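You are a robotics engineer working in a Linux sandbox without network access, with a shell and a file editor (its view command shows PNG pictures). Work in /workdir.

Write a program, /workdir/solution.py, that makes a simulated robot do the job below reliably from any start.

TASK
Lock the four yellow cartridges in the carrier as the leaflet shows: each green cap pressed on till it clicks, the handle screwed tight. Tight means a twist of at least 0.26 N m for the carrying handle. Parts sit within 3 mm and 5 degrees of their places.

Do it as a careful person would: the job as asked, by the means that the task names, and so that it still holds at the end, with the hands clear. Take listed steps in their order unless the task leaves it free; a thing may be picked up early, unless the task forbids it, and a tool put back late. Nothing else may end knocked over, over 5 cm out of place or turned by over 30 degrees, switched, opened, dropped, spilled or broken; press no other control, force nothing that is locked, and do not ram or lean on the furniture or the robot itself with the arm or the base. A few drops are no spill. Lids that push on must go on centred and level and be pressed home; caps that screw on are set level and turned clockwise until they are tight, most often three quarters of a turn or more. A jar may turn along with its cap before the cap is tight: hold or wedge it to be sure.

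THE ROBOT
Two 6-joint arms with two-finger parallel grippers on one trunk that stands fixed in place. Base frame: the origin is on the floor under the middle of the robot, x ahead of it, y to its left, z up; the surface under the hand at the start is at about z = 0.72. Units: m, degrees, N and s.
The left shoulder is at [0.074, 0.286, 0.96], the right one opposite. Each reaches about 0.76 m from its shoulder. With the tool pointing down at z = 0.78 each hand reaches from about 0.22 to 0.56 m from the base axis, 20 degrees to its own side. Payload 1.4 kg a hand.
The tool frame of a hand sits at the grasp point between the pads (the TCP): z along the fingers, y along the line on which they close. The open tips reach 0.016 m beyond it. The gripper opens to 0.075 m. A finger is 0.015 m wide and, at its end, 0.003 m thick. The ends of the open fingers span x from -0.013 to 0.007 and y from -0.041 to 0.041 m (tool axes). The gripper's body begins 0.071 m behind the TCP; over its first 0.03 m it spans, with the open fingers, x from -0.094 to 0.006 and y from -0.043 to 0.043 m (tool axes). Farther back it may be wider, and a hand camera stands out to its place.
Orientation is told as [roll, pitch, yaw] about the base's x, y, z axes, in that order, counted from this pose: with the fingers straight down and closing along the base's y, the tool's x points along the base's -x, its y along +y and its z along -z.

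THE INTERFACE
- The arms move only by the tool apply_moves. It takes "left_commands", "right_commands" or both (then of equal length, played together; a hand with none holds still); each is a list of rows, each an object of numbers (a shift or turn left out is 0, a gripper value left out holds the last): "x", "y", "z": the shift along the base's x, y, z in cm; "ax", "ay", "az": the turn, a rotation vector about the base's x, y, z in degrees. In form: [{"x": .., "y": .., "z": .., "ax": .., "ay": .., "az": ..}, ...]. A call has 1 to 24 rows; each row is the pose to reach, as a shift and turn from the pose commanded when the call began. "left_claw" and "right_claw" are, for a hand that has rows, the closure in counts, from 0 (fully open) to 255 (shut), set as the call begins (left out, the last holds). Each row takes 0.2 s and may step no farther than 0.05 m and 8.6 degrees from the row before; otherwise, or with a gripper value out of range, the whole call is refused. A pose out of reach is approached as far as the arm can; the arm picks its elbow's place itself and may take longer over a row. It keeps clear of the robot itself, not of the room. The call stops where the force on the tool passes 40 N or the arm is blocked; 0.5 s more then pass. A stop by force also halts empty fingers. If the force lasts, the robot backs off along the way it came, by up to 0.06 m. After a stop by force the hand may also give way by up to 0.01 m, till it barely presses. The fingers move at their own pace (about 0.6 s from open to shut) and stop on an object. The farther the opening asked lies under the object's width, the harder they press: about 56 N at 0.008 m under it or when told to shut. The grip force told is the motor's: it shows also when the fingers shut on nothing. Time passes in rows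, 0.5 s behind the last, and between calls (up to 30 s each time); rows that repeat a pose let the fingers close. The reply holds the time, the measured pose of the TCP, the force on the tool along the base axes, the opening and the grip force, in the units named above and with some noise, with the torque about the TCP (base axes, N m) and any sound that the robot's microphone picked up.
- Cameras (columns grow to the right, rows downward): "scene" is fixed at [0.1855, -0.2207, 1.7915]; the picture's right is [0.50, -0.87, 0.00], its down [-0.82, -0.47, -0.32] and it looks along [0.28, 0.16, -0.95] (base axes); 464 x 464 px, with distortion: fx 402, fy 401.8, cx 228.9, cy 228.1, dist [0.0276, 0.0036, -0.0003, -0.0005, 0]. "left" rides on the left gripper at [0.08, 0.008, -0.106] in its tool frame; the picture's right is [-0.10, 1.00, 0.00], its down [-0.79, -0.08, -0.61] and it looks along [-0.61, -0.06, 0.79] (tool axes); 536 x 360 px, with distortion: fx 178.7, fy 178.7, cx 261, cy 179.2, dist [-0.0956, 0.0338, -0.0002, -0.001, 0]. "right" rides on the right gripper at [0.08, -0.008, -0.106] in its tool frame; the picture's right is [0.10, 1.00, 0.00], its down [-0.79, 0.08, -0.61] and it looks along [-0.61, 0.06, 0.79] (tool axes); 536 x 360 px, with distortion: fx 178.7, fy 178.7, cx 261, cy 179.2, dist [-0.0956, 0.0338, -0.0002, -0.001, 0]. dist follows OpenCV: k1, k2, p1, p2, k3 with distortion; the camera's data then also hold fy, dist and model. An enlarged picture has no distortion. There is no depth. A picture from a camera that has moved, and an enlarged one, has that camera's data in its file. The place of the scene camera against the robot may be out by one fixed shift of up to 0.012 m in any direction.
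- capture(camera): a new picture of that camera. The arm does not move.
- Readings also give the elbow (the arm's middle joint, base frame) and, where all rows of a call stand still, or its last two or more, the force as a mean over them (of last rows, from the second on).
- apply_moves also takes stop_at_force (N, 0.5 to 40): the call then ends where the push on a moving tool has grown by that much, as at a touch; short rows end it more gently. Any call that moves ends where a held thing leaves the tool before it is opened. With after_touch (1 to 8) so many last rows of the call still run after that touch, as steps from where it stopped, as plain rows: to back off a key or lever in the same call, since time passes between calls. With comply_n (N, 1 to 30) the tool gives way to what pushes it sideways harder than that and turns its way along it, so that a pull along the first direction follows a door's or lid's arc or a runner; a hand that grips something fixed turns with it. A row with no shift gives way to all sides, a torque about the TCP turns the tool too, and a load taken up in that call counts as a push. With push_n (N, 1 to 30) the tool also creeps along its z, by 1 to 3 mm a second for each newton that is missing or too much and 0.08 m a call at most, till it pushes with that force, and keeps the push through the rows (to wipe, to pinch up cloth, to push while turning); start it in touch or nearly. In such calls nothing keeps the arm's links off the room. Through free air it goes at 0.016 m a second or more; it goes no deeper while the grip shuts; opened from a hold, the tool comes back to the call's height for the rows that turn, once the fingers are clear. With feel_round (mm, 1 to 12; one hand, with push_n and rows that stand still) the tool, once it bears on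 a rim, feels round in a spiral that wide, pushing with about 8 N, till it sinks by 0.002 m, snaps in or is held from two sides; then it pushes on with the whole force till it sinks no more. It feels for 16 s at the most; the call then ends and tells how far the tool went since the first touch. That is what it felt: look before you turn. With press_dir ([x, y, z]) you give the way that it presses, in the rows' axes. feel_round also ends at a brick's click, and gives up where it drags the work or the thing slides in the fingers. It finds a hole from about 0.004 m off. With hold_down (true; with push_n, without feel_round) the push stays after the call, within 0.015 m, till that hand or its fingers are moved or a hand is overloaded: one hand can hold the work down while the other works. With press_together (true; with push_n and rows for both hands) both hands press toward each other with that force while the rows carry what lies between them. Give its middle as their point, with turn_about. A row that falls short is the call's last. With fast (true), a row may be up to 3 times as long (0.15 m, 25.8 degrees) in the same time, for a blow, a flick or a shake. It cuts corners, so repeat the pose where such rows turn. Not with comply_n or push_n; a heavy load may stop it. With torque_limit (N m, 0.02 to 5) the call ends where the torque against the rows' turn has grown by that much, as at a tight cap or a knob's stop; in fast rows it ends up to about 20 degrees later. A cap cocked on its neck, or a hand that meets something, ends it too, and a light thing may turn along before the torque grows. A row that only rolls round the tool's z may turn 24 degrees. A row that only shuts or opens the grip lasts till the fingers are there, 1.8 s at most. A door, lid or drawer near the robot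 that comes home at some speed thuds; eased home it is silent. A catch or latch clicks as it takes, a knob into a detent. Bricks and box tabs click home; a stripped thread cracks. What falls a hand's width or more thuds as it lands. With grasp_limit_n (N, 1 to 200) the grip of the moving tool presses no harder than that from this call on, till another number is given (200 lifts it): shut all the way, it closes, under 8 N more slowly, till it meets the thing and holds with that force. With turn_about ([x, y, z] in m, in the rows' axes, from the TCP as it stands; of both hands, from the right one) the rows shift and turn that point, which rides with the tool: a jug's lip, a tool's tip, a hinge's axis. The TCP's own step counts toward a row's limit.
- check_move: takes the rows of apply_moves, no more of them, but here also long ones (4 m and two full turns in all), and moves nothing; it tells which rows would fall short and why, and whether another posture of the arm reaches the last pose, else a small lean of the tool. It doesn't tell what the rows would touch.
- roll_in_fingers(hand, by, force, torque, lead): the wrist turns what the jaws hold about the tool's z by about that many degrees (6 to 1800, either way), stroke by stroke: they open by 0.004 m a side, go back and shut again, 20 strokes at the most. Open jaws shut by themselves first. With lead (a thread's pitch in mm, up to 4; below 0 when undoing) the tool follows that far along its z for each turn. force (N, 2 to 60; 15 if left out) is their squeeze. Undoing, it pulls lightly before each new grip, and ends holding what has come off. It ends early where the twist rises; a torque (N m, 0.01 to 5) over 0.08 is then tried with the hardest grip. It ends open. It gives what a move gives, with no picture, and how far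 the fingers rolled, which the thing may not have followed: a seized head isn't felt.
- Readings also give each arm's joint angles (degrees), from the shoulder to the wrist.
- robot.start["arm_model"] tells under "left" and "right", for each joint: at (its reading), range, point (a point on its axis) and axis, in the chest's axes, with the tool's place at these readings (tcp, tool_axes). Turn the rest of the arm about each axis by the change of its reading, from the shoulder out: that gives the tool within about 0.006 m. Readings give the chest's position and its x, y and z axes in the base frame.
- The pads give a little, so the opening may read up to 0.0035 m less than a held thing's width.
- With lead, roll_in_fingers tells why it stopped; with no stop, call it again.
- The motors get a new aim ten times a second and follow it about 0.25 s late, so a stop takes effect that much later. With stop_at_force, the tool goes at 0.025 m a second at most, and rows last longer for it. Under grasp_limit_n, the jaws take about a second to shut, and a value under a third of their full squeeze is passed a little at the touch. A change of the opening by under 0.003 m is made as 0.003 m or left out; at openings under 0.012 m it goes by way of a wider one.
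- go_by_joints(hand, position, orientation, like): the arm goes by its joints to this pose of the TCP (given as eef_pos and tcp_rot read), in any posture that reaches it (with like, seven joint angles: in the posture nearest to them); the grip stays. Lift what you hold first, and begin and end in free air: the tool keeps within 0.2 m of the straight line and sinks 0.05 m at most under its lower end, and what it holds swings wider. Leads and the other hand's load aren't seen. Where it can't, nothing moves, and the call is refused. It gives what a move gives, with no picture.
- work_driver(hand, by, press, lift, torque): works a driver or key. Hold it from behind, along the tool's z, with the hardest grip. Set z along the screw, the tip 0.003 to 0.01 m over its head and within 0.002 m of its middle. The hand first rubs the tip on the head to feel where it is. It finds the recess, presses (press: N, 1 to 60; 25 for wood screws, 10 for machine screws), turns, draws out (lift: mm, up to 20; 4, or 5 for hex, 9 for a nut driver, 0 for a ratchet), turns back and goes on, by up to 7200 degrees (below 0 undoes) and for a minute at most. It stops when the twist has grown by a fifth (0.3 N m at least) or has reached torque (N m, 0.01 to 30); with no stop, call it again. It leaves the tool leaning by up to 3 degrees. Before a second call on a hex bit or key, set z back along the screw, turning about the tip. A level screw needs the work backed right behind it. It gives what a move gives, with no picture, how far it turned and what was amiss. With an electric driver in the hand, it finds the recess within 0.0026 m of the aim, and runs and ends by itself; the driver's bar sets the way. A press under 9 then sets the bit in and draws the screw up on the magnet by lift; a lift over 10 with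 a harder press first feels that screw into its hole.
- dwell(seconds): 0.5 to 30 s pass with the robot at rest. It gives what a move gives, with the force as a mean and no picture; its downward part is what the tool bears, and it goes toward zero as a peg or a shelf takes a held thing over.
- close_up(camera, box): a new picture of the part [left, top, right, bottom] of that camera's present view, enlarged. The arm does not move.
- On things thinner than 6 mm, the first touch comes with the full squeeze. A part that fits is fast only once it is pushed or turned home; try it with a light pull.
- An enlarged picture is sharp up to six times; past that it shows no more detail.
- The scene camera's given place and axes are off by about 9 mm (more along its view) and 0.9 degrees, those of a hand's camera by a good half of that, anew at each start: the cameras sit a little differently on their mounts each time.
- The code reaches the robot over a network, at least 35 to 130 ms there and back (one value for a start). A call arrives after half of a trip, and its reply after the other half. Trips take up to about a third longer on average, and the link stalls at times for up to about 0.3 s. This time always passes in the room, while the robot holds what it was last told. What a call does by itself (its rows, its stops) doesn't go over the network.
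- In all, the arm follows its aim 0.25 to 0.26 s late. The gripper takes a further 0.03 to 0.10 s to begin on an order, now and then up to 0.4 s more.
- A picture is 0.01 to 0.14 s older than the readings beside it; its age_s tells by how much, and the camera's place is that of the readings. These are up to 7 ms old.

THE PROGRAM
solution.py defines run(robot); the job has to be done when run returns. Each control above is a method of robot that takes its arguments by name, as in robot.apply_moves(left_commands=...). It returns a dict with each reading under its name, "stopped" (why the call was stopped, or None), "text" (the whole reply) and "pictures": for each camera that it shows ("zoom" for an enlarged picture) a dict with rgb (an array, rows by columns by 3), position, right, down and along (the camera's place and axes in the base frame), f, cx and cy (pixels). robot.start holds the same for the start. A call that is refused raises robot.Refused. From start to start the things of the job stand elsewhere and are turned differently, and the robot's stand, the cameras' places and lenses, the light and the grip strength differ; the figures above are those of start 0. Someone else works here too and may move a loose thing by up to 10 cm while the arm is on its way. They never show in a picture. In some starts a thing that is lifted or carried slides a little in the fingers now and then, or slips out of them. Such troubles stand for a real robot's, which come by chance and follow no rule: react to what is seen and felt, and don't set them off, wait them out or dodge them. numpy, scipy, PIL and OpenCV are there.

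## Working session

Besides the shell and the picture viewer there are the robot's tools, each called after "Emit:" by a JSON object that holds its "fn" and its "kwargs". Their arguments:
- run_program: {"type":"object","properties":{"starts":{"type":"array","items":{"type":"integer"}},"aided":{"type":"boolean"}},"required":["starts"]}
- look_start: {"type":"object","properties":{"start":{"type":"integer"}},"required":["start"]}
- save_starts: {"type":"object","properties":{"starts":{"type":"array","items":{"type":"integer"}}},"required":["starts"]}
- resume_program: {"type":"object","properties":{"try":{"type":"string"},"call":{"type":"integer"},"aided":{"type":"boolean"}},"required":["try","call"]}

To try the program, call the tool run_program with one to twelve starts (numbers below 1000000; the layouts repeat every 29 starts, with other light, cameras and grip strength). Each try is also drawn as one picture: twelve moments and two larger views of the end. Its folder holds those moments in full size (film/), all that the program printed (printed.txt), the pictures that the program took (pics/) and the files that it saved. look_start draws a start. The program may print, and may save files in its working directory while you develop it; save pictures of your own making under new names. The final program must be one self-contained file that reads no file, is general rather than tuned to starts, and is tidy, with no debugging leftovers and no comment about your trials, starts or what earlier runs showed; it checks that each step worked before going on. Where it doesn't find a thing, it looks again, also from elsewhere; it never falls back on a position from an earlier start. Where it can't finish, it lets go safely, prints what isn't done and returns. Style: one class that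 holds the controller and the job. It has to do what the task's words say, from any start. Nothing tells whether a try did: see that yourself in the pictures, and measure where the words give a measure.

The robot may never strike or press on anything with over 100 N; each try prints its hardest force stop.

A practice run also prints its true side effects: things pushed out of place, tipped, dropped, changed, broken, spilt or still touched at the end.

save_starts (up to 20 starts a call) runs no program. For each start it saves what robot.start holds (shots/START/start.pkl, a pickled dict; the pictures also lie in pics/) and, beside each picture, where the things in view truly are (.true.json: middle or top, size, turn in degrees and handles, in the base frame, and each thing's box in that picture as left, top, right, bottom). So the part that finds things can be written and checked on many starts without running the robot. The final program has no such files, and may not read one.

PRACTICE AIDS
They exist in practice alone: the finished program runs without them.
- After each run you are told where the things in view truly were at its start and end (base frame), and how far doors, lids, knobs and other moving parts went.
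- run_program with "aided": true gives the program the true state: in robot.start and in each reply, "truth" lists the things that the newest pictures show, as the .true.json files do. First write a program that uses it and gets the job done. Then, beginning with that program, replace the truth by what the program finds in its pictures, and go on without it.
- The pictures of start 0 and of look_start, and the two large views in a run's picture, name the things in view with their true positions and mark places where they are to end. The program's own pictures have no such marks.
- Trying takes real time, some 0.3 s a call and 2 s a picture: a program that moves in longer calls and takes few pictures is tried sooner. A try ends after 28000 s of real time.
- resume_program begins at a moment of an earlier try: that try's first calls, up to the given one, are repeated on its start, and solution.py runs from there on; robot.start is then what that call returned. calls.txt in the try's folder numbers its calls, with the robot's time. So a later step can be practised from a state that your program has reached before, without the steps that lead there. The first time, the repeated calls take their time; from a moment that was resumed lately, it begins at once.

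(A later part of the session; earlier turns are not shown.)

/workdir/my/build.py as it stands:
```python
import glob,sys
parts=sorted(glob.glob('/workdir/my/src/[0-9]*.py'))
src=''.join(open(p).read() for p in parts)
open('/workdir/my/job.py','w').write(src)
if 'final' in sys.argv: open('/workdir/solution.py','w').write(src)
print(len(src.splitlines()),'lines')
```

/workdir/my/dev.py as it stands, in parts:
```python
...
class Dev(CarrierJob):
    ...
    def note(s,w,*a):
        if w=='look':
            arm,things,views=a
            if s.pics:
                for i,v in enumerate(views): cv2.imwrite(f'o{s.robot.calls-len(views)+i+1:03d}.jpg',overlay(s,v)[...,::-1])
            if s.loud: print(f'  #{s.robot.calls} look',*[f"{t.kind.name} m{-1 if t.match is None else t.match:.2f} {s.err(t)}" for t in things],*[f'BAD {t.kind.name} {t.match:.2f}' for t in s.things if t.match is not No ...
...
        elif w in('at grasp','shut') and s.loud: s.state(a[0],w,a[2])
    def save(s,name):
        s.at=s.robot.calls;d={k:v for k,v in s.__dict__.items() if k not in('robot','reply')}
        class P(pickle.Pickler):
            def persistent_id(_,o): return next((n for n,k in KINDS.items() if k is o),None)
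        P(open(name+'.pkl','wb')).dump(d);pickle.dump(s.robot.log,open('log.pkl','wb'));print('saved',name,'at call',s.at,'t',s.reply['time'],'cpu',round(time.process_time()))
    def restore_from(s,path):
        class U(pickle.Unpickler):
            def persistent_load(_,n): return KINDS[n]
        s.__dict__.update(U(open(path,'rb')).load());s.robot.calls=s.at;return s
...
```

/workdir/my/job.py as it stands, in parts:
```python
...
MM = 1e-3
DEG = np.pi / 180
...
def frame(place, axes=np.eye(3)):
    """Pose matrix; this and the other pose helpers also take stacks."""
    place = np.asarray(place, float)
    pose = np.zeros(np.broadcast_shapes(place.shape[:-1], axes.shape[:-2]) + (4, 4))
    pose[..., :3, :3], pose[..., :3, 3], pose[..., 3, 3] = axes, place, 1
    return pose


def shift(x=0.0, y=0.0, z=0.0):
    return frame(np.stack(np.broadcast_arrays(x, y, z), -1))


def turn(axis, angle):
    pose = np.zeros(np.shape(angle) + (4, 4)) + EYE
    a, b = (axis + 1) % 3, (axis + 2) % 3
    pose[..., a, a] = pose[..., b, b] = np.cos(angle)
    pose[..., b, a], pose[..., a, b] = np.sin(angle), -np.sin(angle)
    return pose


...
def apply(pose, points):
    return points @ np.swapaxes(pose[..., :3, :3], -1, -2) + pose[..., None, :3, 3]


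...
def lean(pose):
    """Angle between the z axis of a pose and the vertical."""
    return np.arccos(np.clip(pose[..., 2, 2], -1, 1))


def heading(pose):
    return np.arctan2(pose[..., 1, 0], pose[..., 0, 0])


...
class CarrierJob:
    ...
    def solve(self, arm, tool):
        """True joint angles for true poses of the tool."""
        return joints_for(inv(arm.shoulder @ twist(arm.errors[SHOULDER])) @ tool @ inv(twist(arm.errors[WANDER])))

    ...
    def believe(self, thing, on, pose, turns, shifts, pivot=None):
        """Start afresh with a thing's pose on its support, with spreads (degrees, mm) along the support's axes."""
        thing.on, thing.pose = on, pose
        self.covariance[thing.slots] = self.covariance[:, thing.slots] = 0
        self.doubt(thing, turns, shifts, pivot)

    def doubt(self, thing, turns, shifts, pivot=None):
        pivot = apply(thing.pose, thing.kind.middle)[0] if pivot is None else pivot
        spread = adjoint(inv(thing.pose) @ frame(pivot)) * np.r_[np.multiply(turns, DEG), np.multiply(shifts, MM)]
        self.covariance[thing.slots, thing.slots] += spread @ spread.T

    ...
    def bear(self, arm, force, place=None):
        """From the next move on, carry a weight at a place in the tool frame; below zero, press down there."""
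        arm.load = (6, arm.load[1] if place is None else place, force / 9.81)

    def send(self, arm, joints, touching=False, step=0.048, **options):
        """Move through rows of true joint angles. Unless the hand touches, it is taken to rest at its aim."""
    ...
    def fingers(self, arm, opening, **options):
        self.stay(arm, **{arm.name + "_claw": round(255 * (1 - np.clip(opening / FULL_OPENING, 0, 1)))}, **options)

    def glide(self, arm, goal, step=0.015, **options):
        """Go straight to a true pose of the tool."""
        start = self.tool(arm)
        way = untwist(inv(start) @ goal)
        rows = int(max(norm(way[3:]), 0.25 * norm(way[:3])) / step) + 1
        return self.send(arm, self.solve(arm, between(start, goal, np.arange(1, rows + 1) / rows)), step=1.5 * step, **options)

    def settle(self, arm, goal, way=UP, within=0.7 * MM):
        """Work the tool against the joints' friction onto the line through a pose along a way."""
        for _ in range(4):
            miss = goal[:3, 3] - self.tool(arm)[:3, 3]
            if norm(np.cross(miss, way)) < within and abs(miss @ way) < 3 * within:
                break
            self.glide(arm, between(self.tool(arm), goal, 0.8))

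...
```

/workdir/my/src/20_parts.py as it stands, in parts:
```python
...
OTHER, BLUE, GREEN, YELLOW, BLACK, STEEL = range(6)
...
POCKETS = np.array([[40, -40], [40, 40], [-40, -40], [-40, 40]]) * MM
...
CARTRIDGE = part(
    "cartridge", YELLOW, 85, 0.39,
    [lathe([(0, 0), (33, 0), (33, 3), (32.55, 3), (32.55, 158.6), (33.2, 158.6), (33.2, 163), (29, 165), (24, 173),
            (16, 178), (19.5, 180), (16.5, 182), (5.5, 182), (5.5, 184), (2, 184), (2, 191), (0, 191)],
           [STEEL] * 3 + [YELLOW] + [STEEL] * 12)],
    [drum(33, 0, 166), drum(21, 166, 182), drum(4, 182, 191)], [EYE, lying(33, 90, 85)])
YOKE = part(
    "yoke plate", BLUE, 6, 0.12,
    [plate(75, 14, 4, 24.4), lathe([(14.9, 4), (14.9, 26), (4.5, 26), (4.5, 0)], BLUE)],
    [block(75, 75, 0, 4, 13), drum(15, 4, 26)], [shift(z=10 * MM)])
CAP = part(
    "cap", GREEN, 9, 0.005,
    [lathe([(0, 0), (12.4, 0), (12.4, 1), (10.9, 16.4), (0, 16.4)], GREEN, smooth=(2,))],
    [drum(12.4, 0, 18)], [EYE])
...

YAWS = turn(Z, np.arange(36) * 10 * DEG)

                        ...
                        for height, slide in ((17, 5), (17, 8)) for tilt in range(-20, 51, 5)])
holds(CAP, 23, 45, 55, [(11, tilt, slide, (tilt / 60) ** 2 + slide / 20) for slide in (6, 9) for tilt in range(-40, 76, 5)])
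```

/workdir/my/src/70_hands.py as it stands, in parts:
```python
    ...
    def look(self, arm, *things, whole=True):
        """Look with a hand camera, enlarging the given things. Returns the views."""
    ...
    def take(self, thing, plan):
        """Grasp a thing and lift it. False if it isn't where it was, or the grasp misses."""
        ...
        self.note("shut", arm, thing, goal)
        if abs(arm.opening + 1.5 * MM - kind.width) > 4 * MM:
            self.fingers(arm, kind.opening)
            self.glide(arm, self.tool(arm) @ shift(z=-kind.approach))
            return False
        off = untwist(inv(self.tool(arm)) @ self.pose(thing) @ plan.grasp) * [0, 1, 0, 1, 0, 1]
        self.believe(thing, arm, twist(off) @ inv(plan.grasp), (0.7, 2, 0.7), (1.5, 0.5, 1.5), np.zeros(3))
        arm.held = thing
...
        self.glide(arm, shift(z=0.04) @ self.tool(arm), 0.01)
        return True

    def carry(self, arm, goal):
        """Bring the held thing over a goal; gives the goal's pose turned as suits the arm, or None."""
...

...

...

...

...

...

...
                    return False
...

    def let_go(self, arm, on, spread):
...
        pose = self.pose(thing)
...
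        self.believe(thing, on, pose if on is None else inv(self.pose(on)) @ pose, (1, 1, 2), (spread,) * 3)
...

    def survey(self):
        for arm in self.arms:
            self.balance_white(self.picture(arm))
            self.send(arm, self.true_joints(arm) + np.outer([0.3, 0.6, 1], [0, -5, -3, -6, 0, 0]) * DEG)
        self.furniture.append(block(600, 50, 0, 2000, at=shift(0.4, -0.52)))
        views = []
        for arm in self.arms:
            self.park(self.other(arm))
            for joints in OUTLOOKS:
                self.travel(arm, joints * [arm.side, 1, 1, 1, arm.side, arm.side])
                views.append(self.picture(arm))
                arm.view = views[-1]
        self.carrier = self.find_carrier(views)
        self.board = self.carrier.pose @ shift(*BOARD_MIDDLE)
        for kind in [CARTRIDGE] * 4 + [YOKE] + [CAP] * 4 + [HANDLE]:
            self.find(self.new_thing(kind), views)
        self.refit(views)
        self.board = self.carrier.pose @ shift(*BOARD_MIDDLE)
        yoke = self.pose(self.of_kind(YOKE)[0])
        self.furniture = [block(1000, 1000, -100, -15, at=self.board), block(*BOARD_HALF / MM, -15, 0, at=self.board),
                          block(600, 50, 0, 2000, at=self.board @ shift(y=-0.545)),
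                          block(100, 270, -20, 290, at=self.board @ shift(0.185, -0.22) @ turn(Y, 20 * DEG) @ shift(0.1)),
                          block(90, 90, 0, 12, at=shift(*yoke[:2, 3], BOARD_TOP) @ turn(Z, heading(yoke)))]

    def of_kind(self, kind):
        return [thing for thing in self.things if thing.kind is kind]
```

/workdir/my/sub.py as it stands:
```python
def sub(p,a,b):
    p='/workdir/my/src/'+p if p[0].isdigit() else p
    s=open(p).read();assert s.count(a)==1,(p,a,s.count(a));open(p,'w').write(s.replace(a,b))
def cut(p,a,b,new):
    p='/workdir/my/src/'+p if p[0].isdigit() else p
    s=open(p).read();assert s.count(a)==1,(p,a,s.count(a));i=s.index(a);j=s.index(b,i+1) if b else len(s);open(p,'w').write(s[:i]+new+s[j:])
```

Emit:
{"fn": "resume_program", "kwargs": {"try": "013_start7", "call": 137, "aided": true}}

```text
start 7: the program ran to its end; ended at 444 s after 188 calls; force stops 0; side effects: ca can is still touched; picture: runs/015_start7/film.png
truly, at the start (base frame, m): yellow gas cartridge middle [0.514, 0.243, 0.83], turned 177.0 degrees; yellow gas cartridge middle [0.341, 0.273, 0.83], turned 8.0 degrees; yellow gas cartridge middle [0.469, 0.35, 0.83], turned -122.0 degrees; yellow gas cartridge middle [0.313, 0.054, 0.83], turned -16.0 degrees; yoke plate middle [0.485, -0.365, 0.76], turned -90.0 degrees; carrying handle middle [0.322, -0.185, 0.748], turned 170.0 degrees; green stem cap middle [0.309, -0.104, 0.744], turned 107.0 degrees; green stem cap middle [0.289, -0.25, 0.744], turned -54.0 degrees; green stem cap middle [0.509, -0.228, 0.744], turned 155.0 degrees; green stem cap middle [0.568, -0.182, 0.744], turned 51.0 degrees; carrier base middle [0.455, -0.03, 0.843], turned -90.0 degrees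; cartridge board middle [0.435, -0.03, 0.733], turned -90.0 degrees
truly, at the end (base frame, m): yellow gas cartridge middle [0.495, 0.01, 0.838], turned 50.0 degrees; yellow gas cartridge middle [0.415, 0.01, 0.839], turned -4.0 degrees; yellow gas cartridge middle [0.415, -0.071, 0.838], turned -113.0 degrees; yellow gas cartridge middle [0.495, -0.07, 0.838], turned -90.0 degrees; yoke plate middle [0.485, -0.365, 0.76], turned -90.0 degrees; carrying handle middle [0.322, -0.185, 0.748], turned 170.0 degrees; green stem cap middle [0.309, -0.104, 0.744], turned 107.0 degrees; green stem cap middle [0.289, -0.25, 0.744], turned -54.0 degrees; green stem cap middle [0.509, -0.228, 0.744], turned 155.0 degrees; green stem cap middle [0.568, -0.182, 0.744], turned 51.0 degrees; carrier base middle [0.455, -0.03, 0.843], turned -90.0 degrees; cartridge board middle [0.435, -0.03, 0.733], turned -90.0 degrees
0.11, 0.06]
   down t392 bottom[-0.3  0.2 12. ] lean[-0.4  0.3] F[-7.3  5.4 -2.9] T[-0.12, -0.05, -0.03]
   down t394 bottom[ 1.1 -0.2  4. ] lean[-0.4  0.4] F[-0.3  0.  -1.8] T[0.07, 0.04, -0.02]
   down t395 bottom[ 1.  -0.1  1. ] lean[-0.4  0.4] F[-0.4  0.8  0.9] T[0.13, 0.11, 0.03]
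   push t398 bottom[1.3 0.  1.5] lean[-0.5  0.4] F[ 1.1 -0.8  1.8] T[-0.1, 0.03, 0.01]
  #288 look cartridge m0.60 err[-0.9  1.5  0.2] true[-39.   39.    8.5] tilt 0.7/0 yaw -3.0
offset (-1.2, -1.2)
  #291 look cartridge m0.69 err[-0.6  0.9  0.6] true[-39.   39.   33.5] tilt 0.2/0 yaw -3.0
   over t406 bottom[-1.4 -1.6 25.4] lean[-0.3  0.1] F[ 0.7  0.3 -2.9] T[0.03, 0.03, -0.04]
   down t408 bottom[ 2.6 -4.1 22.6] lean[-0.6  0.4] F[-1.7  0.8 -0.4] T[0.06, 0.1, 0.0]
   down t409 bottom[ 5.1 -6.4 22.7] lean[-1.   0.8] F[-2.   1.9  1. ] T[0.1, 0.15, -0.01]
   push t412 bottom[ 5.1 -6.7 23.1] lean[-0.7  0.7] F[-0.5  0.1  3.3] T[-0.07, -0.04, 0.02]
   over t417 bottom[-3.2  0.4 26.2] lean[ 0.2 -0.2] F[-0.7  1.2 -4.4] T[-0.03, 0.0, -0.03]
   down t418 bottom[-0.4 -1.3 22. ] lean[-0.6  0.3] F[ 0.5  0.6 -1.9] T[0.05, 0.06, -0.07]
   down t420 bottom[-0.4 -0.3 17.3] lean[-0.8  0.2] F[ 0.2 -0.1 -2.1] T[0.02, 0.08, -0.02]
   down t421 bottom[-0.3 -0.2 12.5] lean[-0.7  0.2] F[-0.2  0.3 -2.7] T[0.05, 0.08, 0.0]
   down t423 bottom[-1.1 -0.7  7.9] lean[-0.7  0.3] F[-1.6  1.5 -2.7] T[0.03, 0.02, -0.04]
   down t424 bottom[-0.2 -0.1  2. ] lean[-0.8  0.3] F[ 0.3  1.1 -1.8] T[0.05, 0.09, -0.01]
   push t427 bottom[-1.   0.9  1.7] lean[-0.5  0.2] F[-2.5  2.3  0.4] T[-0.08, -0.04, 0.0]
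  #311 look cartridge m0.69 err[-0.9  0.9  0.4] true[-41.   40.    8.5] tilt 0.5/0 yaw -3.0
offset (-1.2, 1.2)
  #314 look cartridge m0.69 err[-1.2  1.5  1.1] true[-39.   38.   35.5] tilt 0.1/0 yaw -3.0
   over t434 bottom[-1.7  1.5 26. ] lean[ 0. -0.] F[ 1.6 -1.1 -3.4] T[-0.02, 0.05, -0.01]
   down t435 bottom[ 0.2  1.1 20.3] lean[-0.3  0.3] F[ 4.4 -4.3 -2.5] T[-0.01, 0.0, 0.02]
   down t436 bottom[-0.9  1.7 14.5] lean[-0.3  0.3] F[-2.9  0.9 -1.1] T[0.03, 0.1, 0.04]
   down t438 bottom[-0.9  2.1  9.4] lean[-0.2  0.4] F[-1.5  0.9 -1.5] T[0.02, 0.03, 0.02]
   down t439 bottom[-1.3  0.3  3.1] lean[-0.3  0.3] F[-5.1  5.1 -3.7] T[-0.12, -0.01, -0.13]
   down t441 bottom[-0.1  0.3  1. ] lean[-0.3  0.4] F[-1.6  1.6 -2.6] T[0.04, 0.1, -0.03]
   push t443 bottom[0.2 0.9 1.2] lean[-0.3  0.2] F[-1.   1.3  0.5] T[-0.19, -0.09, -0.05]
  #325 look cartridge m0.59 err[-1.   1.   0.2] true[-40.   40.    8.5] tilt 0.5/0 yaw -4.0
```

```bash
cd /workdir/runs/015_start7 && cat printed.txt | sed 's/ BAD.*//' | cut -c1-150 | head -90
```

```text
offset (0, 0)
  #140 look cartridge m0.68 err[-0.2  1.1  0.2] true[-39.   37.   40.5] tilt 0.1/0 yaw -2.0
   over t217 bottom[ 1.4  0.4 25.5] lean[-0.4 -0.1] F[-3.5  2.1 -1.4] T[0.07, 0.13, 0.01]
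   down t218 bottom[-0.  -0.3 15.2] lean[-0. -0.] F[-5.7  4.1 -2.8] T[0.11, 0.14, -0.05]
   down t220 bottom[0.5 0.7 3.9] lean[ 0.1 -0. ] F[-0.5 -0.2 -0.9] T[0.01, 0.07, 0.04]
   down t221 bottom[1.2 1.  1.3] lean[ 0.1 -0. ] F[ 0.4 -1.5  1.6] T[0.22, 0.19, 0.06]
   push t223 bottom[0.7 0.9 1.5] lean[0.2 0. ] F[-5.4  3.3  2.6] T[-0.05, -0.23, 0.01]
  #148 look cartridge m0.71 err[0.1 1.4 0.4] true[-39.   39.    8.5] tilt 0.2/0 yaw -3.0
offset (2.5, 0)
  #151 look cartridge m0.72 err[-0.8  1.6  1.3] true[-40.   40.   29.5] tilt 1.3/1 yaw -3.0
   over t230 bottom[ 2.6  0.2 26.2] lean[-0.2  0.1] F[ 1.4 -1.7 -3.3] T[-0.03, 0.08, -0.02]
   down t232 bottom[ 4.7 -1.4 22.5] lean[-0.6  0.4] F[-1.9  1.8 -0.9] T[0.09, 0.02, -0.02]
   down t233 bottom[ 7.  -4.  22.4] lean[-0.9  0.9] F[-3.6  2.  -0.1] T[0.1, 0.08, 0.07]
   push t236 bottom[ 7.2 -3.8 23.4] lean[-0.6  0.4] F[0.1 0.1 1.4] T[-0.11, -0.15, 0.01]
   over t242 bottom[ 2.6  0.5 27.1] lean[-0.2  0.2] F[ 0.9 -1.1 -3.8] T[-0.01, 0.02, -0.04]
   down t244 bottom[ 4.2 -0.7 24.6] lean[-0.5  0.5] F[ 1.1 -1.4 -1.5] T[0.06, -0.01, -0.05]
   push t246 bottom[ 3.1  0.8 23.7] lean[-0.3  0.1] F[ 0.2 -0.3  1. ] T[-0.16, -0.13, -0.04]
   over t249 bottom[ 0.2  1.1 27.6] lean[-0.2 -0.1] F[ 7.7 -4.1 -4.3] T[-0.11, -0.05, -0.11]
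   down t250 bottom[ 1.6  0.3 24.9] lean[-0.3  0.4] F[-0.7 -1.  -1.7] T[0.04, 0.08, 0.0]
   down t252 bottom[ 1.7  0.7 22.2] lean[-0.4  0.4] F[-2.5  2.4 -2.5] T[0.02, 0.0, -0.04]
   down t253 bottom[ 0.3  1.1 20.2] lean[-0.2  0.4] F[-0.3  0.2 -1.1] T[0.09, 0.07, -0.01]
   push t256 bottom[-3.1  3.9 12.7] lean[ 0.7 -0.5] F[-1.   0.9 -2.9] T[-0.28, -0.22, -0.02]
   over t262 bottom[-1.4  2.3 14.6] lean[ 0.4 -0.2] F[-1.2  2.4 -1.7] T[0.14, 0.22, -0.05]
   down t263 bottom[0.1 1.7 7.9] lean[ 0.2 -0.1] F[-4.2  3.3 -0.8] T[0.19, 0.25, 0.0]
   down t264 bottom[1.1 0.4 1.7] lean[0.2 0. ] F[-2.2  2.4  0. ] T[0.24, 0.36, 0.03]
   push t267 bottom[1.7 0.  2. ] lean[-0.3  0.2] F[-3.7  2.5  2.7] T[0.02, 0.08, -0.01]
  #182 look cartridge m0.64 err[-1.   1.2  0.4] true[-39.   39.    8.5] tilt 0.3/0 yaw -3.0
offset (0, 2.5)
  #185 look cartridge m0.59 err[-1.2  1.   0.3] true[-32.   34.   39.5] tilt 1.3/1 yaw -3.0
   over t276 bottom[-0.5  3.6 25.3] lean[ 0.  -0.2] F[-1.6 -0.2 -3.2] T[-0.02, 0.01, -0.01]
   down t278 bottom[-0.3  1.3 18.1] lean[-0.   0.1] F[-0.9 -0.7 -1.4] T[0.01, 0.05, -0.07]
   down t279 bottom[0.3 1.6 7.9] lean[-0.   0.1] F[ 0.   0.6 -1.8] T[-0.01, 0.08, -0.03]
   down t280 bottom[0.3 1.1 1.1] lean[-0.   0.1] F[-1.9  0.9 -0.7] T[0.05, 0.08, -0.04]
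   push t283 bottom[0.5 1.4 0.8] lean[-0.1  0.2] F[ 0.3 -0.8  5.5] T[0.18, 0.24, -0.01]
  #196 look cartridge m0.56 err[-0.9  1.3  0.9] true[-39.   40.    7.5] tilt 0.3/0 yaw -3.0
offset (-2.5, 0)
  #199 look cartridge m0.68 err[-0.4  1.   0.4] true[-40.   40.   30.5] tilt 0.6/1 yaw -3.0
   over t292 bottom[-3.   0.2 26. ] lean[-0.1 -0.1] F[-1.1 -0.2 -3. ] T[0.01, 0.05, -0.07]
   down t293 bottom[ 1.5 -4.4 23.1] lean[-0.9  0.6] F[ 6.  -2.2  0.1] T[0.06, 0.2, -0.1]
   down t295 bottom[ 5.4 -7.3 22.9] lean[-1.6  1.2] F[-0.1  0.6 -0.4] T[0.07, 0.12, -0.08]
   push t298 bottom[ 5.9 -6.4 23.5] lean[-1.3  1. ] F[ 1.6 -1.4  1.7] T[-0.17, -0.01, 0.02]
   over t304 bottom[-4.6  1.9 25.6] lean[ 0.1 -0.1] F[-1.7  1.  -3.9] T[-0.03, -0.06, 0.02]
   down t306 bottom[-0.7 -2.8 23.2] lean[-0.6  0.4] F[ 2.9 -2.5  1.1] T[0.11, 0.35, -0.07]
   push t308 bottom[-0.  -2.3 23.1] lean[-0.3  0.5] F[-1.2  0.9  2.2] T[-0.13, 0.0, 0.05]
   over t314 bottom[-2.7  0.8 27.4] lean[-0.2  0.1] F[ 0.2 -0.2 -3.9] T[-0.01, 0.05, -0.04]
   down t316 bottom[-1.2 -0.1 23.4] lean[-0.6  0.4] F[ 0.6 -0.1 -1.8] T[0.02, 0.05, 0.0]
   down t317 bottom[-0.9  0.7 17.4] lean[-0.7  0.3] F[-1.   1.3 -3. ] T[-0.05, 0.03, 0.02]
   down t318 bottom[-0.7  1.  11.5] lean[-0.8  0.3] F[-2.4  2.2 -3.4] T[-0.02, 0.0, -0.03]
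   down t320 bottom[-1.1 -0.   5.9] lean[-0.9  0.3] F[ 1.6  0.  -2.2] T[0.05, 0.03, -0.11]
   down t321 bottom[0.7 0.5 1.7] lean[-0.9  0.5] F[-7.7  5.6 -2.7] T[0.03, -0.07, 0.14]
   push t324 bottom[-0.8  0.4  1.8] lean[-0.6  0.2] F[-1.4  1.2 -1.1] T[-0.23, -0.14, -0.02]
  #229 look cartridge m0.64 err[-0.9  1.   0.4] true[-41.   40.    8.5] tilt 0.7/0 yaw -3.0
offset (0, -2.5)
  #232 look cartridge m0.70 err[-0.9  1.   0.8] true[-38.   38.   35.5] tilt 0.2/0 yaw -3.0
   over t333 bottom[-0.8 -2.1 25.3] lean[ 0. -0.] F[-1.   1.3 -4. ] T[0.01, 0.05, 0.0]
   down t334 bottom[ 4.4 -6.7 23. ] lean[-0.9  0.9] F[-0.1 -0.1 -1. ] T[0.09, 0.12, -0.03]
   push t337 bottom[ 5.6 -6.  23.3] lean[-0.8  0.9] F[-1.6  0.7  1.1] T[-0.24, -0.06, 0.07]
   over t343 bottom[-0.7 -0.1 25.4] lean[0. 0.] F[-1.3  0.4 -1. ] T[0.07, 0.08, 0.08]
   down t344 bottom[ 4.1 -5.6 23. ] lean[-1.   0.8] F[ 5.2 -3.2 -0.4] T[0.08, 0.11, 0.04]
   push t347 bottom[ 3.4 -6.2 23.2] lean[-0.9  0.6] F[-0.1  1.1  3.1] T[-0.1, 0.0, -0.05]
   over t353 bottom[-1.3 -1.  26.6] lean[-0.2  0.1] F[-0.1  0.5 -2.2] T[0.02, 0.04, -0.02]
   down t355 bottom[-1.2 -0.3 18.2] lean[-0.1 -0.3] F[ 0.4 -0.7 -1.3] T[0.0, 0.09, 0.0]
   down t356 bottom[-1.3 -0.1  9.9] lean[-0.  -0.3] F[ 0.7 -0.6 -2. ] T[0.0, 0.02, -0.01]
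   down t358 bottom[-0.7  0.1  2.7] lean[-0.1 -0.3] F[-0.6 -0.4 -0.9] T[0.03, 0.01, -0.02]
   push t360 bottom[-0.4  0.4  1.8] lean[ 0.  -0.4] F[ 1.2 -0.9  4.3] T[-0.1, 0.02, 0.03]
  #259 look cartridge m0.71 err[-0.8  1.4  0.6] true[-40.   38.    8.5] tilt 0.3/1 yaw -3.0
offset (1.2, 1.2)
  #262 look cartridge m0.71 err[-0.5  1.   0.5] true[-40.   39.   31.5] tilt 0.8/1 yaw -3.0
   over t366 bottom[ 0.9  2.1 26.6] lean[ 0.  -0.1] F[ 1.2 -1.4 -2.6] T[0.0, 0.04, -0.03]
   down t368 bottom[ 4.7 -1.6 23. ] lean[-0.8  0.7] F[ 1.5 -1.3 -1.5] T[0.06, 0.04, 0.0]
   down t370 bottom[ 5.5 -3.3 22.5] lean[-1.1  1. ] F[-0.5  0.1  0.7] T[0.17, 0.12, 0.02]
   push t372 bottom[ 5.5 -2.3 23.1] lean[-1.   0.7] F[ 0.1 -1.   0.2] T[-0.1, -0.14, 0.05]
   over t377 bottom[ 0.1  2.7 27.3] lean[ 0.1 -0.1] F[-2.5  0.6 -2.3] T[-0.02, 0.05, 0.01]
   down t379 bottom[ 4.7 -1.7 22.8] lean[-0.6  0.2] F[0.5 0.7 0.7] T[0.14, 0.2, -0.06]
   down t380 bottom[ 6.5 -1.1 23.2] lean[-0.9  0.3] F[ 5.5 -5.1  2.1] T[0.17, 0.24, 0.05]
   push t383 bottom[ 6.1 -1.3 23. ] lean[-0.9  0.3] F[-1.1  0.9  2.5] T[-0.14, -0.14, 0.01]
   over t389 bottom[-1.   3.  26.7] lean[ 0.1 -0.1] F[-5.6  4.2 -4.1] T[0.07, 0.0, 0.04]
   down t391 bottom[ 1.6  1.3 19.9] lean[-0.4  0.3] F[ 2.7 -3.1 -0.6] T[0.07, 0.11, 0.06]
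   down t392 bottom[-0.3  0.2 12. ] lean[-0.4  0.3] F[-7.3  5.4 -2.9] T[-0.12, -0.05, -0.03]
   down t394 bottom[ 1.1 -0.2  4. ] lean[-0.4  0.4] F[-0.3  0.  -1.8] T[0.07, 0.04, -0.02]
   down t395 bottom[ 1.  -0.1  1. ] lean[-0.4  0.4] F[-0.4  0.8  0.9] T[0.13, 0.11, 0.03]
   push t398 bottom[1.3 0.  1.5] lean[-0.5  0.4] F[ 1.1 -0.8  1.8] T[-0.1, 0.03, 0.01]
  #288 look cartridge m0.60 err[-0.9  1.5  0.2] true[-39.   39.    8.5] tilt 0.7/0 yaw -3.0
offset (-1.2, -1.2)
  #291 look cartridge m0.69 err[-0.6  0.9  0.6] true[-39.   39.   33.5] tilt 0.2/0 yaw -3.0
   over t406 bottom[-1.4 -1.6 25.4] lean[-0.3  0.1] F[ 0.7  0.3 -2.9] T[0.03, 0.03, -0.04]
   down t408 bottom[ 2.6 -4.1 22.6] lean[-0.6  0.4] F[-1.7  0.8 -0.4] T[0.06, 0.1, 0.0]
   down t409 bottom[ 5.1 -6.4 22.7] lean[-1.   0.8] F[-2.   1.9  1. ] T[0.1, 0.15, -0.01]
   push t412 bottom[ 5.1 -6.7 23.1] lean[-0.7  0.7] F[-0.5  0.1  3.3] T[-0.07, -0.04, 0.02]
   over t417 bottom[-3.2  0.4 26.2] lean[ 0.2 -0.2] F[-0.7  1.2 -4.4] T[-0.03, 0.0, -0.03]
```

```bash
cd /workdir/my && python3 - <<'E'
from sub import *
cut('70_hands.py','    def let_go(self','    def survey(','''    def over(self, arm, seat, height=0):
        """Pose of the tool that holds its thing at a height over a seat."""
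        return shift(z=height) @ seat @ inv(arm.held.pose)

    def height(self, arm, seat):
        return (self.pose(arm.held) - seat)[2, 3]

    def lean_on(self, arm, force):
        """From the next move on, set the held thing's weight down and press it down with a force."""
        self.bear(arm, -force, arm.held.pose[:3, 3])

    def hold_up(self, arm):
        self.bear(arm, 9.81 * arm.held.kind.mass, apply(arm.held.pose, arm.held.kind.middle)[0])

    def rub(self, arm, seat, radius, force):
        """Press the held thing down lightly and move it out and back in a spiral, for it to find its way."""
        share = np.linspace(0, 1, 25)[1:]
        radii, angles = radius * np.minimum(1.3 * share, 6 * (1 - share)).clip(0, 1), 3 * 2 * np.pi * share
        tools = shift(radii * np.cos(angles), radii * np.sin(angles)) @ self.over(arm, seat, self.height(arm, seat))
        self.lean_on(arm, force)
        self.send(arm, self.solve(arm, tools[-1:]), touching=True, step=0.006)
        self.send(arm, self.solve(arm, tools), touching=True)

    def sink(self, arm, seat, entry, within):
        """Lower the held thing into a seat that it may first touch at the height entry."""
        self.glide(arm, self.over(arm, seat, entry + 3 * MM), 0.004)
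        self.settle(arm, self.over(arm, seat, entry + 2 * MM))
        radii = [3 * MM, 4.5 * MM, 6 * MM, 3 * MM, 7 * MM]
        while self.height(arm, seat) > within:
            before = self.height(arm, seat)
            self.hold_up(arm)
            self.glide(arm, self.over(arm, seat, max(before - 7 * MM, -3 * MM)), 0.003, touching=True)
            self.note("sink", arm, seat)
            if self.height(arm, seat) > max(before - 1.5 * MM, within):
                if not radii:
                    return False
                self.rub(arm, seat, radii.pop(0), 1.5)
                self.note("rub", arm, seat)
        self.lean_on(arm, 2)
        self.glide(arm, self.over(arm, seat, self.height(arm, seat)), 0.003, touching=True)
        self.note("sunk", arm, seat)
        return True

    def let_go(self, arm, on, spread):
        """Take the load off the hand, open the fingers a little and draw back."""
        thing, tool = arm.held, self.tool(arm)
        self.bear(arm, 0)
        self.glide(arm, tool, 0.004, touching=True)
        pose = self.pose(thing)
        self.fingers(arm, thing.kind.width + 0.012)
        arm.held, arm.aim = None, arm.reading
        self.believe(thing, on, pose if on is None else inv(self.pose(on)) @ pose, (1, 1, 2), (spread,) * 3)
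        self.glide(arm, tool @ shift(z=-thing.kind.approach), 0.012)

''')
sub('70_hands.py',"        self.bear(arm, 9.81 * kind.mass, apply(thing.pose, kind.middle)[0])\n","        self.hold_up(arm)\n")
sub('20_parts.py','"cartridge", YELLOW, 85, 0.37','"cartridge", YELLOW, 85, 0.39')
sub('dev.py',"        elif w in('at grasp'","""        elif w in('sink','rub','sunk','press') and s.loud:
            d=inv(frame(a[1][:3,3]))@s.pose(a[0].held);r=s.reply;n=a[0].name
            print(f"   #{s.robot.calls} {w} t{r['time']:.0f} at{d[:3,3]*1000} lean{d[:2,2]/DEG} F{np.array(r[n+'_ft_force'])}")
        elif w in('at grasp'""")
E
python3 build.py; cd .. && cat > solution.py <<'E'
import sys; sys.path.insert(0,'/workdir/my')
from dev import *
def run(robot):
    J=Dev(robot);J.restore_from('/workdir/runs/013_start7/over3.pkl');J.loud=True
    for t in J.of_kind(CARTRIDGE):
        if t.on in J.arms: continue
        p=min(POCKETS,key=lambda p:norm(p-t.pose[:2,3]));J.believe(t,J.carrier,shift(*p,7.4*MM),(0.5,0.5,1),(0.4,0.4,0.2),np.r_[p,0.02])
    a=[a for a in J.arms if a.held][0];t=a.held
    R=turn(Z,heading(inv(J.pose(J.carrier))@J.pose(t)));seat=shift(*POCKETS[3],7.4*MM)@R
    for k,o in enumerate([(2.5,0),(0,-2.5),(-2.5,0),(0,3.5),(2,-2),(-2,-2),(0,0)]):
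        J.hold_up(a);J.glide(a,J.over(a,J.pose(J.carrier)@seat,0.038),0.005);J.doubt(t,(1,1,1),(1,1,1),np.zeros(3));J.loud=False;J.look(a,t);J.loud=True
        print('offset',o,J.sink(a,shift(o[0]*MM,o[1]*MM)@J.pose(J.carrier)@seat,0.022,0.003))
    J.let_go(a,J.carrier,1);J.look(a,t)
    t=J.of_kind(YOKE)[0];seat=shift(z=0.180)
    goal=Record(pose=J.pose(J.carrier)@seat,hover=0.048,period=9,cost=0)
    plan=J.plan(t,J.pose(t),[goal]);a=plan.arm
    if not J.take(t,plan): print('take failed');return
    J.look(a,t);R=J.carry(a,goal);J.look(a,t);J.save('over')
    print('yoke',J.sink(a,J.pose(J.carrier)@seat@R,0.037,0.003));J.look(a,t)
    J.let_go(a,J.carrier,1);J.look(a,t);J.save('yoke')
E
```

```text
1240 lines
```

Emit:
{"fn": "resume_program", "kwargs": {"try": "013_start7", "call": 137, "aided": true}}

```text
start 7: the program ran to its end; ended at 473 s after 162 calls; force stops 0; side effects: none; picture: runs/016_start7/film.png
truly, at the start (base frame, m): yellow gas cartridge middle [0.514, 0.243, 0.83], turned 177.0 degrees; yellow gas cartridge middle [0.341, 0.273, 0.83], turned 8.0 degrees; yellow gas cartridge middle [0.469, 0.35, 0.83], turned -122.0 degrees; yellow gas cartridge middle [0.313, 0.054, 0.83], turned -16.0 degrees; yoke plate middle [0.485, -0.365, 0.76], turned -90.0 degrees; carrying handle middle [0.322, -0.185, 0.748], turned 170.0 degrees; green stem cap middle [0.309, -0.104, 0.744], turned 107.0 degrees; green stem cap middle [0.289, -0.25, 0.744], turned -54.0 degrees; green stem cap middle [0.509, -0.228, 0.744], turned 155.0 degrees; green stem cap middle [0.568, -0.182, 0.744], turned 51.0 degrees; carrier base middle [0.455, -0.03, 0.843], turned -90.0 degrees; cartridge board middle [0.435, -0.03, 0.733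], turned -90.0 degrees
truly, at the end (base frame, m): yellow gas cartridge middle [0.495, 0.01, 0.838], turned 50.0 degrees; yellow gas cartridge middle [0.416, 0.009, 0.838], turned -3.0 degrees; yellow gas cartridge middle [0.415, -0.071, 0.838], turned -113.0 degrees; yellow gas cartridge middle [0.495, -0.07, 0.838], turned -90.0 degrees; yoke plate middle [0.454, -0.03, 0.928], turned -90.0 degrees; carrying handle middle [0.322, -0.185, 0.748], turned 170.0 degrees; green stem cap middle [0.309, -0.104, 0.744], turned 107.0 degrees; green stem cap middle [0.289, -0.25, 0.744], turned -54.0 degrees; green stem cap middle [0.509, -0.228, 0.744], turned 155.0 degrees; green stem cap middle [0.568, -0.182, 0.744], turned 51.0 degrees; carrier base middle [0.455, -0.03, 0.843], turned -90.0 degrees; cartridge board middle [0.435, -0.03, 0.733], turned -90.0 degrees
.8  0.8] F[-1.2  0.9 -1.9]
   #234 rub t394 at[ 3.2 -3.7 23.6] lean[-0.6  0.4] F[ 5.7 -2.5  2.5]
   #235 sink t397 at[ 4.  -3.6 23.1] lean[-0.7  0.6] F[ 0.5 -1.4  0.9]
offset (-2, -2) False
   #244 sink t405 at[ 0.8  0.3 19.8] lean[0.1 0.1] F[-0.7 -0.2 -1.9]
   #245 sink t406 at[ 0.2  0.1 14.2] lean[0.  0.1] F[ 0.7  0.2 -1.4]
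   #246 sink t408 at[-0.4  0.6  7.1] lean[ 0.2 -0.1] F[ 1.4 -1.  -3.2]
   #247 sink t409 at[0.7 0.1 1.7] lean[0.1 0.1] F[ 0.   0.  -1.2]
   #248 sunk t411 at[0.2 0.2 1.2] lean[0.3 0.1] F[-6.2  4.3  2.3]
offset (0, 0) True
  #253 look cartridge m0.73 err[-0.7  1.4  1.3] true[-39.   39.    7.5] tilt 0.3/0 yaw -3.0 BAD cartridge 0.22
  #258 look yoke plate m0.98 err[-2.1 -0.8  0.6] true[  30. -335.   12.] tilt 0.3/0 yaw -90.0 BAD cartridge 0.45
  #262 look yoke plate m0.95 err[-1.2 -0.2  0.5] true[  30. -335.   12.] tilt 0.3/0 yaw -90.0 BAD cartridge 0.13
  #265 t428 at grasp miss[ 0.3  0.7 -0.7] F[-0.8 -0.7  1.7] T[0.01, 0.08, 0.01] w55.1 g0.0
  #266 t430 shut miss[-0.1  0.4 -0.8] F[-0.7  0.3  0.4] T[-0.02, -0.03, 0.03] w29.2 g55.2
  #269 look yoke plate m0.92 err[-1.5  0.2  0.2] true[  30. -335.   50.] tilt 0.6/0 yaw -90.0 BAD cartridge 0.07
  #272 look yoke plate m0.92 err[-1.7 -0.8 -0.9] true[ -1.  -4. 233.] tilt 0.4/1 yaw -90.0 BAD cartridge 0.24
saved over at call 272 t 435.8 cpu 8
   #278 sink t442 at[ 2.5  1.5 35.3] lean[-0.7 -0.6] F[3.7 3.4 2.8]
   #279 sink t444 at[ 2.2  2.3 35.7] lean[-1.2 -1. ] F[1.7 2.5 0.7]
   #281 rub t450 at[-1.8 -1.8 27.4] lean[0.9 0.5] F[ 0.  -2.  -2.5]
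   #282 sink t452 at[-0.4 -1.4 21.8] lean[0.1 0.2] F[ 0.   0.4 -0.6]
   #283 sink t453 at[-0.6 -1.4 19. ] lean[0.1 0.2] F[-1.   0.1  0.4]
   #284 sink t454 at[-0.8 -0.8 16.9] lean[0.1 0.1] F[ 0.3 -0.5  1.5]
   #285 sink t456 at[-1.  -0.9 14.8] lean[0.  0.1] F[1.  0.1 1.2]
   #286 sink t457 at[-1.  -1.  12.6] lean[0.  0.2] F[-1.4 -0.9  0.3]
   #287 sink t458 at[-0.6 -1.4  9.9] lean[-0.1  0.1] F[-0.5  0.  -0.2]
   #288 sink t459 at[-0.9 -0.5  7.2] lean[-0.2  0. ] F[0.6 0.3 0.4]
   #289 sink t460 at[-0.7 -1.4  6.3] lean[-0.2  0. ] F[-0.1  0.6  0.3]
   #291 rub t467 at[-1.5 -2.4  0.2] lean[0.5 0.3] F[-0.8 -0.6 -1. ]
   #292 sunk t468 at[-1.2 -2.5 -0.1] lean[0.4 0.2] F[3.1 4.4 2. ]
yoke True
  #294 look yoke plate m0.67 err[-0.5 -1.4 -0.1] true[ -1.   0. 180.] tilt 0.3/0 yaw -90.0 BAD carrier 0.10 BAD cartridge 0.24
  #299 look yoke plate m0.87 err[-0.7 -0.6  0. ] true[ -1.   0. 180.] tilt 0.1/0 yaw -90.0 BAD carrier 0.14
saved yoke at call 299 t 472.7 cpu 9
```

```bash
cd /workdir/runs/016_start7 && cat printed.txt | grep -v " sink " | cut -c1-130 | head -50
```

```text
   #150 sunk t227 at[-2.2 -0.1  1.9] lean[ 0.4 -0. ] F[-2.6  3.2  1.8]
offset (2.5, 0) True
   #159 rub t242 at[ 3.  -1.1 23.1] lean[-0.5  0. ] F[-0.5  0.6  2.3]
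   #162 rub t252 at[ 3.3 -0.7 23.3] lean[-0.5 -0. ] F[ 0.6 -0.7  2.4]
   #165 rub t262 at[ 3.1  0.3 23.4] lean[-0.4 -0.2] F[ 1.2 -1.6  2.3]
   #168 rub t272 at[ 2.5 -0.6 22.9] lean[-0.5  0.1] F[-0.2  1.3  1.1]
   #171 rub t282 at[ 3.1  1.1 23.7] lean[-0.6 -0.3] F[ 5.  -4.6  3.6]
offset (0, -2.5) False
   #183 sunk t297 at[1.6 0.5 1. ] lean[0.1 0.2] F[-6.5  4.1  1.8]
offset (-2.5, 0) True
   #199 rub t322 at[ 0.  -0.6  2. ] lean[-0.2  0.4] F[-0.2 -2.1 -0.9]
   #200 sunk t323 at[-0.2 -1.2  1.4] lean[-0.1  0.4] F[ 2.3 -1.7  4.1]
offset (0, 3.5) True
   #212 sunk t338 at[-1.5  0.7  2.1] lean[ 0.2 -0. ] F[ 4.5 -3.1  5.3]
offset (2, -2) True
   #222 rub t354 at[ 4.7 -4.  23.3] lean[-0.7  0.6] F[-2.   1.9  1.4]
   #225 rub t364 at[ 5.1 -4.1 23.3] lean[-0.6  0.6] F[ 0.5 -0.8  0.9]
   #228 rub t374 at[ 2.8 -1.7 23.5] lean[-0.3  0.2] F[ 1.  -0.5  2. ]
   #231 rub t384 at[ 4.8 -4.6 23.4] lean[-0.6  0.7] F[ 1.5 -1.3  2.5]
   #234 rub t394 at[ 3.2 -3.7 23.6] lean[-0.6  0.4] F[ 5.7 -2.5  2.5]
offset (-2, -2) False
   #248 sunk t411 at[0.2 0.2 1.2] lean[0.3 0.1] F[-6.2  4.3  2.3]
offset (0, 0) True
  #253 look cartridge m0.73 err[-0.7  1.4  1.3] true[-39.   39.    7.5] tilt 0.3/0 yaw -3.0 BAD cartridge 0.22
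  #258 look yoke plate m0.98 err[-2.1 -0.8  0.6] true[  30. -335.   12.] tilt 0.3/0 yaw -90.0 BAD cartridge 0.45
  #262 look yoke plate m0.95 err[-1.2 -0.2  0.5] true[  30. -335.   12.] tilt 0.3/0 yaw -90.0 BAD cartridge 0.13
  #265 t428 at grasp miss[ 0.3  0.7 -0.7] F[-0.8 -0.7  1.7] T[0.01, 0.08, 0.01] w55.1 g0.0
  #266 t430 shut miss[-0.1  0.4 -0.8] F[-0.7  0.3  0.4] T[-0.02, -0.03, 0.03] w29.2 g55.2
  #269 look yoke plate m0.92 err[-1.5  0.2  0.2] true[  30. -335.   50.] tilt 0.6/0 yaw -90.0 BAD cartridge 0.07
  #272 look yoke plate m0.92 err[-1.7 -0.8 -0.9] true[ -1.  -4. 233.] tilt 0.4/1 yaw -90.0 BAD cartridge 0.24
saved over at call 272 t 435.8 cpu 8
   #281 rub t450 at[-1.8 -1.8 27.4] lean[0.9 0.5] F[ 0.  -2.  -2.5]
   #291 rub t467 at[-1.5 -2.4  0.2] lean[0.5 0.3] F[-0.8 -0.6 -1. ]
   #292 sunk t468 at[-1.2 -2.5 -0.1] lean[0.4 0.2] F[3.1 4.4 2. ]
yoke True
  #294 look yoke plate m0.67 err[-0.5 -1.4 -0.1] true[ -1.   0. 180.] tilt 0.3/0 yaw -90.0 BAD carrier 0.10 BAD cartridge 0.24
  #299 look yoke plate m0.87 err[-0.7 -0.6  0. ] true[ -1.   0. 180.] tilt 0.1/0 yaw -90.0 BAD carrier 0.14
saved yoke at call 299 t 472.7 cpu 9
```

```bash
cd /workdir/my && python3 - <<'E'
from sub import *
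cut('70_hands.py','    def rub(self','    def let_go(','''    def descend(self, arm, seat, within):
        """Lower the held thing in short steps, with a light push where it lags. False if it catches."""
        while True:
            before = self.height(arm, seat)
            self.hold_up(arm)
            self.glide(arm, self.over(arm, seat, max(before - 7 * MM, -3 * MM)), 0.003, touching=True)
            self.note("sink", arm, seat)
            if self.height(arm, seat) < max(before - 2 * MM, within) and self.height(arm, seat) > within:
                continue
            self.lean_on(arm, 2.5)
            self.glide(arm, self.over(arm, seat, self.height(arm, seat)), 0.003, touching=True)
            self.note("sunk", arm, seat)
            if self.height(arm, seat) < within or self.height(arm, seat) > before - 2.5 * MM:
                return self.height(arm, seat) < within

    def sink(self, arm, seat, entry, within, spacing):
        """Lower the held thing into a seat on the carrier that it may first touch at the height entry.

        Where it catches, it is lifted out and tried a little to the side.
        """
        for aside in ASIDES * spacing:
            self.hold_up(arm)
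            self.glide(arm, self.over(arm, self.pose(self.carrier) @ seat, entry + 8 * MM), 0.005, touching=True)
            self.look(arm, arm.held)
            spot = shift(*aside) @ self.pose(self.carrier) @ seat
            self.glide(arm, self.over(arm, spot, entry + 4 * MM), 0.004)
            self.settle(arm, self.over(arm, spot, entry + 2 * MM))
            if self.descend(arm, spot, within):
                return True
        return False

''')
sub('20_parts.py',"YAWS = turn(","""ASIDES = np.array([radius * turn(Z, angle * DEG)[:2, 0] for radius, angles in
                   ((0, [0]), (1, [180, 60, 300, 120, 240, 0]), (1.8, [150, 210, 90, 270, 30, 330])) for angle in angles])
YAWS = turn(""")
sub('20_parts.py',"[(11, tilt, slide, (tilt / 60) ** 2 + slide / 20) for slide in (6, 9) for tilt in range(-40, 76, 5)]","[(13, tilt, 11, (tilt / 40) ** 2) for tilt in range(-40, 76, 5)]")
E
python3 build.py; cd .. && cat > solution.py <<'E'
import sys; sys.path.insert(0,'/workdir/my')
from dev import *
def run(robot):
    J=Dev(robot);J.restore_from('/workdir/runs/016_start7/yoke.pkl');J.loud=True
    seats=[shift(*p,0.186) for p in POCKETS]
    goals=[Record(pose=J.pose(J.carrier)@s,seat=s,hover=0.03,period=1,cost=0) for s in seats]
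    plans=[(J.plan(t,J.pose(t),[g]),t) for t in J.of_kind(CAP) for g in goals]
    print([p and (p.arm.name[0],round(float(p.cost),1),round(180-lean(p.grasp)/DEG)) for p,t in plans])
    plan,t=min([x for x in plans if x[0]],key=lambda x:x[0].cost);a=plan.arm;goal=plan.goal
    if not J.take(t,plan): print('take failed');return
    J.look(a,t);R=J.carry(a,goal);J.look(a,t);J.save('over')
    S=lambda:J.pose(J.carrier)@goal.seat@R
    J.glide(a,J.over(a,S(),0.02),0.004);J.look(a,t);J.settle(a,J.over(a,S(),0.016));J.look(a,t);J.settle(a,J.over(a,S(),0.015))
    print(J.descend(a,S(),-0.01));J.look(a,t);J.save('on')
    for F in (5,8,11,14,18,22,26):
        J.lean_on(a,F);J.glide(a,J.over(a,S(),J.height(a,S())),0.006,touching=True);print(F,end='');J.note('press',a,S())
        if any('sound' in k or 'heard' in k for k in J.reply): break
    J.look(a,t);J.let_go(a,J.carrier,1);J.look(a,t);J.save('cap')
E
```

```text
1244 lines
```

Emit:
{"fn": "resume_program", "kwargs": {"try": "016_start7", "call": 299, "aided": true}}

```text
start 7: the program ran to its end; ended at 517 s after 45 calls; force stops 0; side effects: none; picture: runs/017_start7/film.png
truly, at the start (base frame, m): yellow gas cartridge middle [0.514, 0.243, 0.83], turned 177.0 degrees; yellow gas cartridge middle [0.341, 0.273, 0.83], turned 8.0 degrees; yellow gas cartridge middle [0.469, 0.35, 0.83], turned -122.0 degrees; yellow gas cartridge middle [0.313, 0.054, 0.83], turned -16.0 degrees; yoke plate middle [0.485, -0.365, 0.76], turned -90.0 degrees; carrying handle middle [0.322, -0.185, 0.748], turned 170.0 degrees; green stem cap middle [0.309, -0.104, 0.744], turned 107.0 degrees; green stem cap middle [0.289, -0.25, 0.744], turned -54.0 degrees; green stem cap middle [0.509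, -0.228, 0.744], turned 155.0 degrees; green stem cap middle [0.568, -0.182, 0.744], turned 51.0 degrees; carrier base middle [0.455, -0.03, 0.843], turned -90.0 degrees; cartridge board middle [0.435, -0.03, 0.733], turned -90.0 degrees
truly, at the end (base frame, m): yellow gas cartridge middle [0.495, 0.01, 0.838], turned 50.0 degrees; yellow gas cartridge middle [0.342, 0.084, 0.783], turned 58.0 degrees; yellow gas cartridge middle [0.415, -0.071, 0.838], turned -112.0 degrees; yellow gas cartridge middle [0.495, -0.07, 0.838], turned -90.0 degrees; yoke plate middle [0.455, -0.03, 0.928], turned -90.0 degrees; carrying handle middle [0.322, -0.185, 0.748], turned 170.0 degrees; green stem cap middle [0.309, -0.104, 0.744], turned 107.0 degrees; green stem cap middle [0.289, -0.25, 0.744], turned -54.0 degrees; green stem cap middle [0.415, -0.071, 0.933], turned -127.0 degrees; carrier base middle [0.455, -0.03, 0.843], turned -90.0 degrees; cartridge board middle [0.435, -0.03, 0.733], turned -90.0 degrees
[('r', 2.5, 20), ('r', 2.9, 30), ('r', 2.3, 15), None, ('r', 2.5, 20), ('r', 2.9, 30), ('r', 2.3, 15), None, ('r', 2.7, 25), ('r', 3.0, 30), ('r', 2.7, 25), None, ('r', 2.7, 20), ('r', 3.2, 30), ('r', 2.5, 15), None]
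  #302 look cap m0.78 err[ 0.  -0.4  0. ] true[  54. -198.    0.] tilt 0.0/0 yaw 155.0 BAD cartridge 0.38
  #306 look cap m0.98 err[-0.6 -0.8  0.1] true[  54. -198.    0.] tilt 0.0/0 yaw 155.0
  #307 t483 at grasp miss[0.  0.5 0.6] F[ 5.4  0.2 -1.5] T[0.08, 0.11, 0.08] w42.1 g0.2
  #308 t484 shut miss[0.2 0.3 0.3] F[-0.7  0.   0.4] T[-0.03, 0.04, 0.0] w21.6 g55.1
  #311 look cap m0.95 err[-1.5 -0.7  1.4] true[  53. -199.   32.] tilt 4.5/1 yaw 156.0 BAD cartridge 0.36
  #314 look cap m1.00 err[-1.  -0.6  0. ] true[-35. -40. 223.] tilt 1.2/5 yaw -129.0 BAD cartridge 0.33
saved over at call 314 t 489.9 cpu 5
  #317 look cap m1.00 err[-0.8 -1.   0.7] true[-40. -39. 204.] tilt 0.8/4 yaw -129.0 BAD cartridge 0.32
  #323 look cap m0.97 err[-0.6 -1.   0.3] true[-40. -38. 201.] tilt 0.2/4 yaw -129.0 BAD cartridge 0.22
   #325 sink t499 at[-1.7 -0.6 10.5] lean[0.2 0.1] F[-5.2 -3.9 -2.5]
   #326 sink t500 at[-0.5 -0.9  8. ] lean[-0.1 -0.1] F[2.4 2.  0.8]
   #327 sink t501 at[-0.4 -1.5  5.1] lean[-0.1 -0.1] F[1.5 0.3 0.6]
   #328 sink t502 at[-0.4 -1.1  4.6] lean[-0.2 -0.1] F[2.6 1.1 3.8]
   #329 sunk t503 at[-1.4 -1.3  4.9] lean[0.2 0.1] F[-2.6 -0.4 -0.5]
False
  #331 look cap m0.72 err[-0.6 -0.9  1. ] true[-41. -40. 190.] tilt 0.3/3 yaw -129.0 BAD carrier 0.22 BAD cartridge 0.32
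saved on at call 331 t 503.2 cpu 7
5   #332 press t505 at[-0.8 -1.7  4.8] lean[0.3 0.3] F[4.3 2.3 8. ]
8   #333 press t506 at[-1.2 -1.5  4.4] lean[0.2 0.4] F[-7.3 -2.8  1.7]
11   #334 press t507 at[-0.8 -1.9  4.3] lean[0.3 0.5] F[1.8 1.3 9.8]
14   #335 press t508 at[-1.2 -1.6  4.1] lean[0.5 0.6] F[ 0.4  1.  12.6]
18   #336 press t509 at[-0.8 -3.3  3.4] lean[0.4 1. ] F[-2.9 -1.3 14.8]
   !! #337 {'heard': 'snap'}
22   #337 press t510 at[-0.3 -3.6  2.4] lean[0.2 1.1] F[-1.1  0.7 18.5]
  #339 look cap m0.55 err[-0.  -2.   0.2] true[-40. -41. 189.] tilt 1.1/1 yaw -128.0 BAD carrier 0.23 BAD cartridge 0.23 BAD cartridge 0.36
  #344 look cap m0.75 err[-0.2 -1.9  1.4] true[-40. -41. 189.] tilt 2.0/0 yaw -127.0 BAD cartridge 0.44 BAD cartridge 0.17
saved cap at call 344 t 516.3 cpu 8
```

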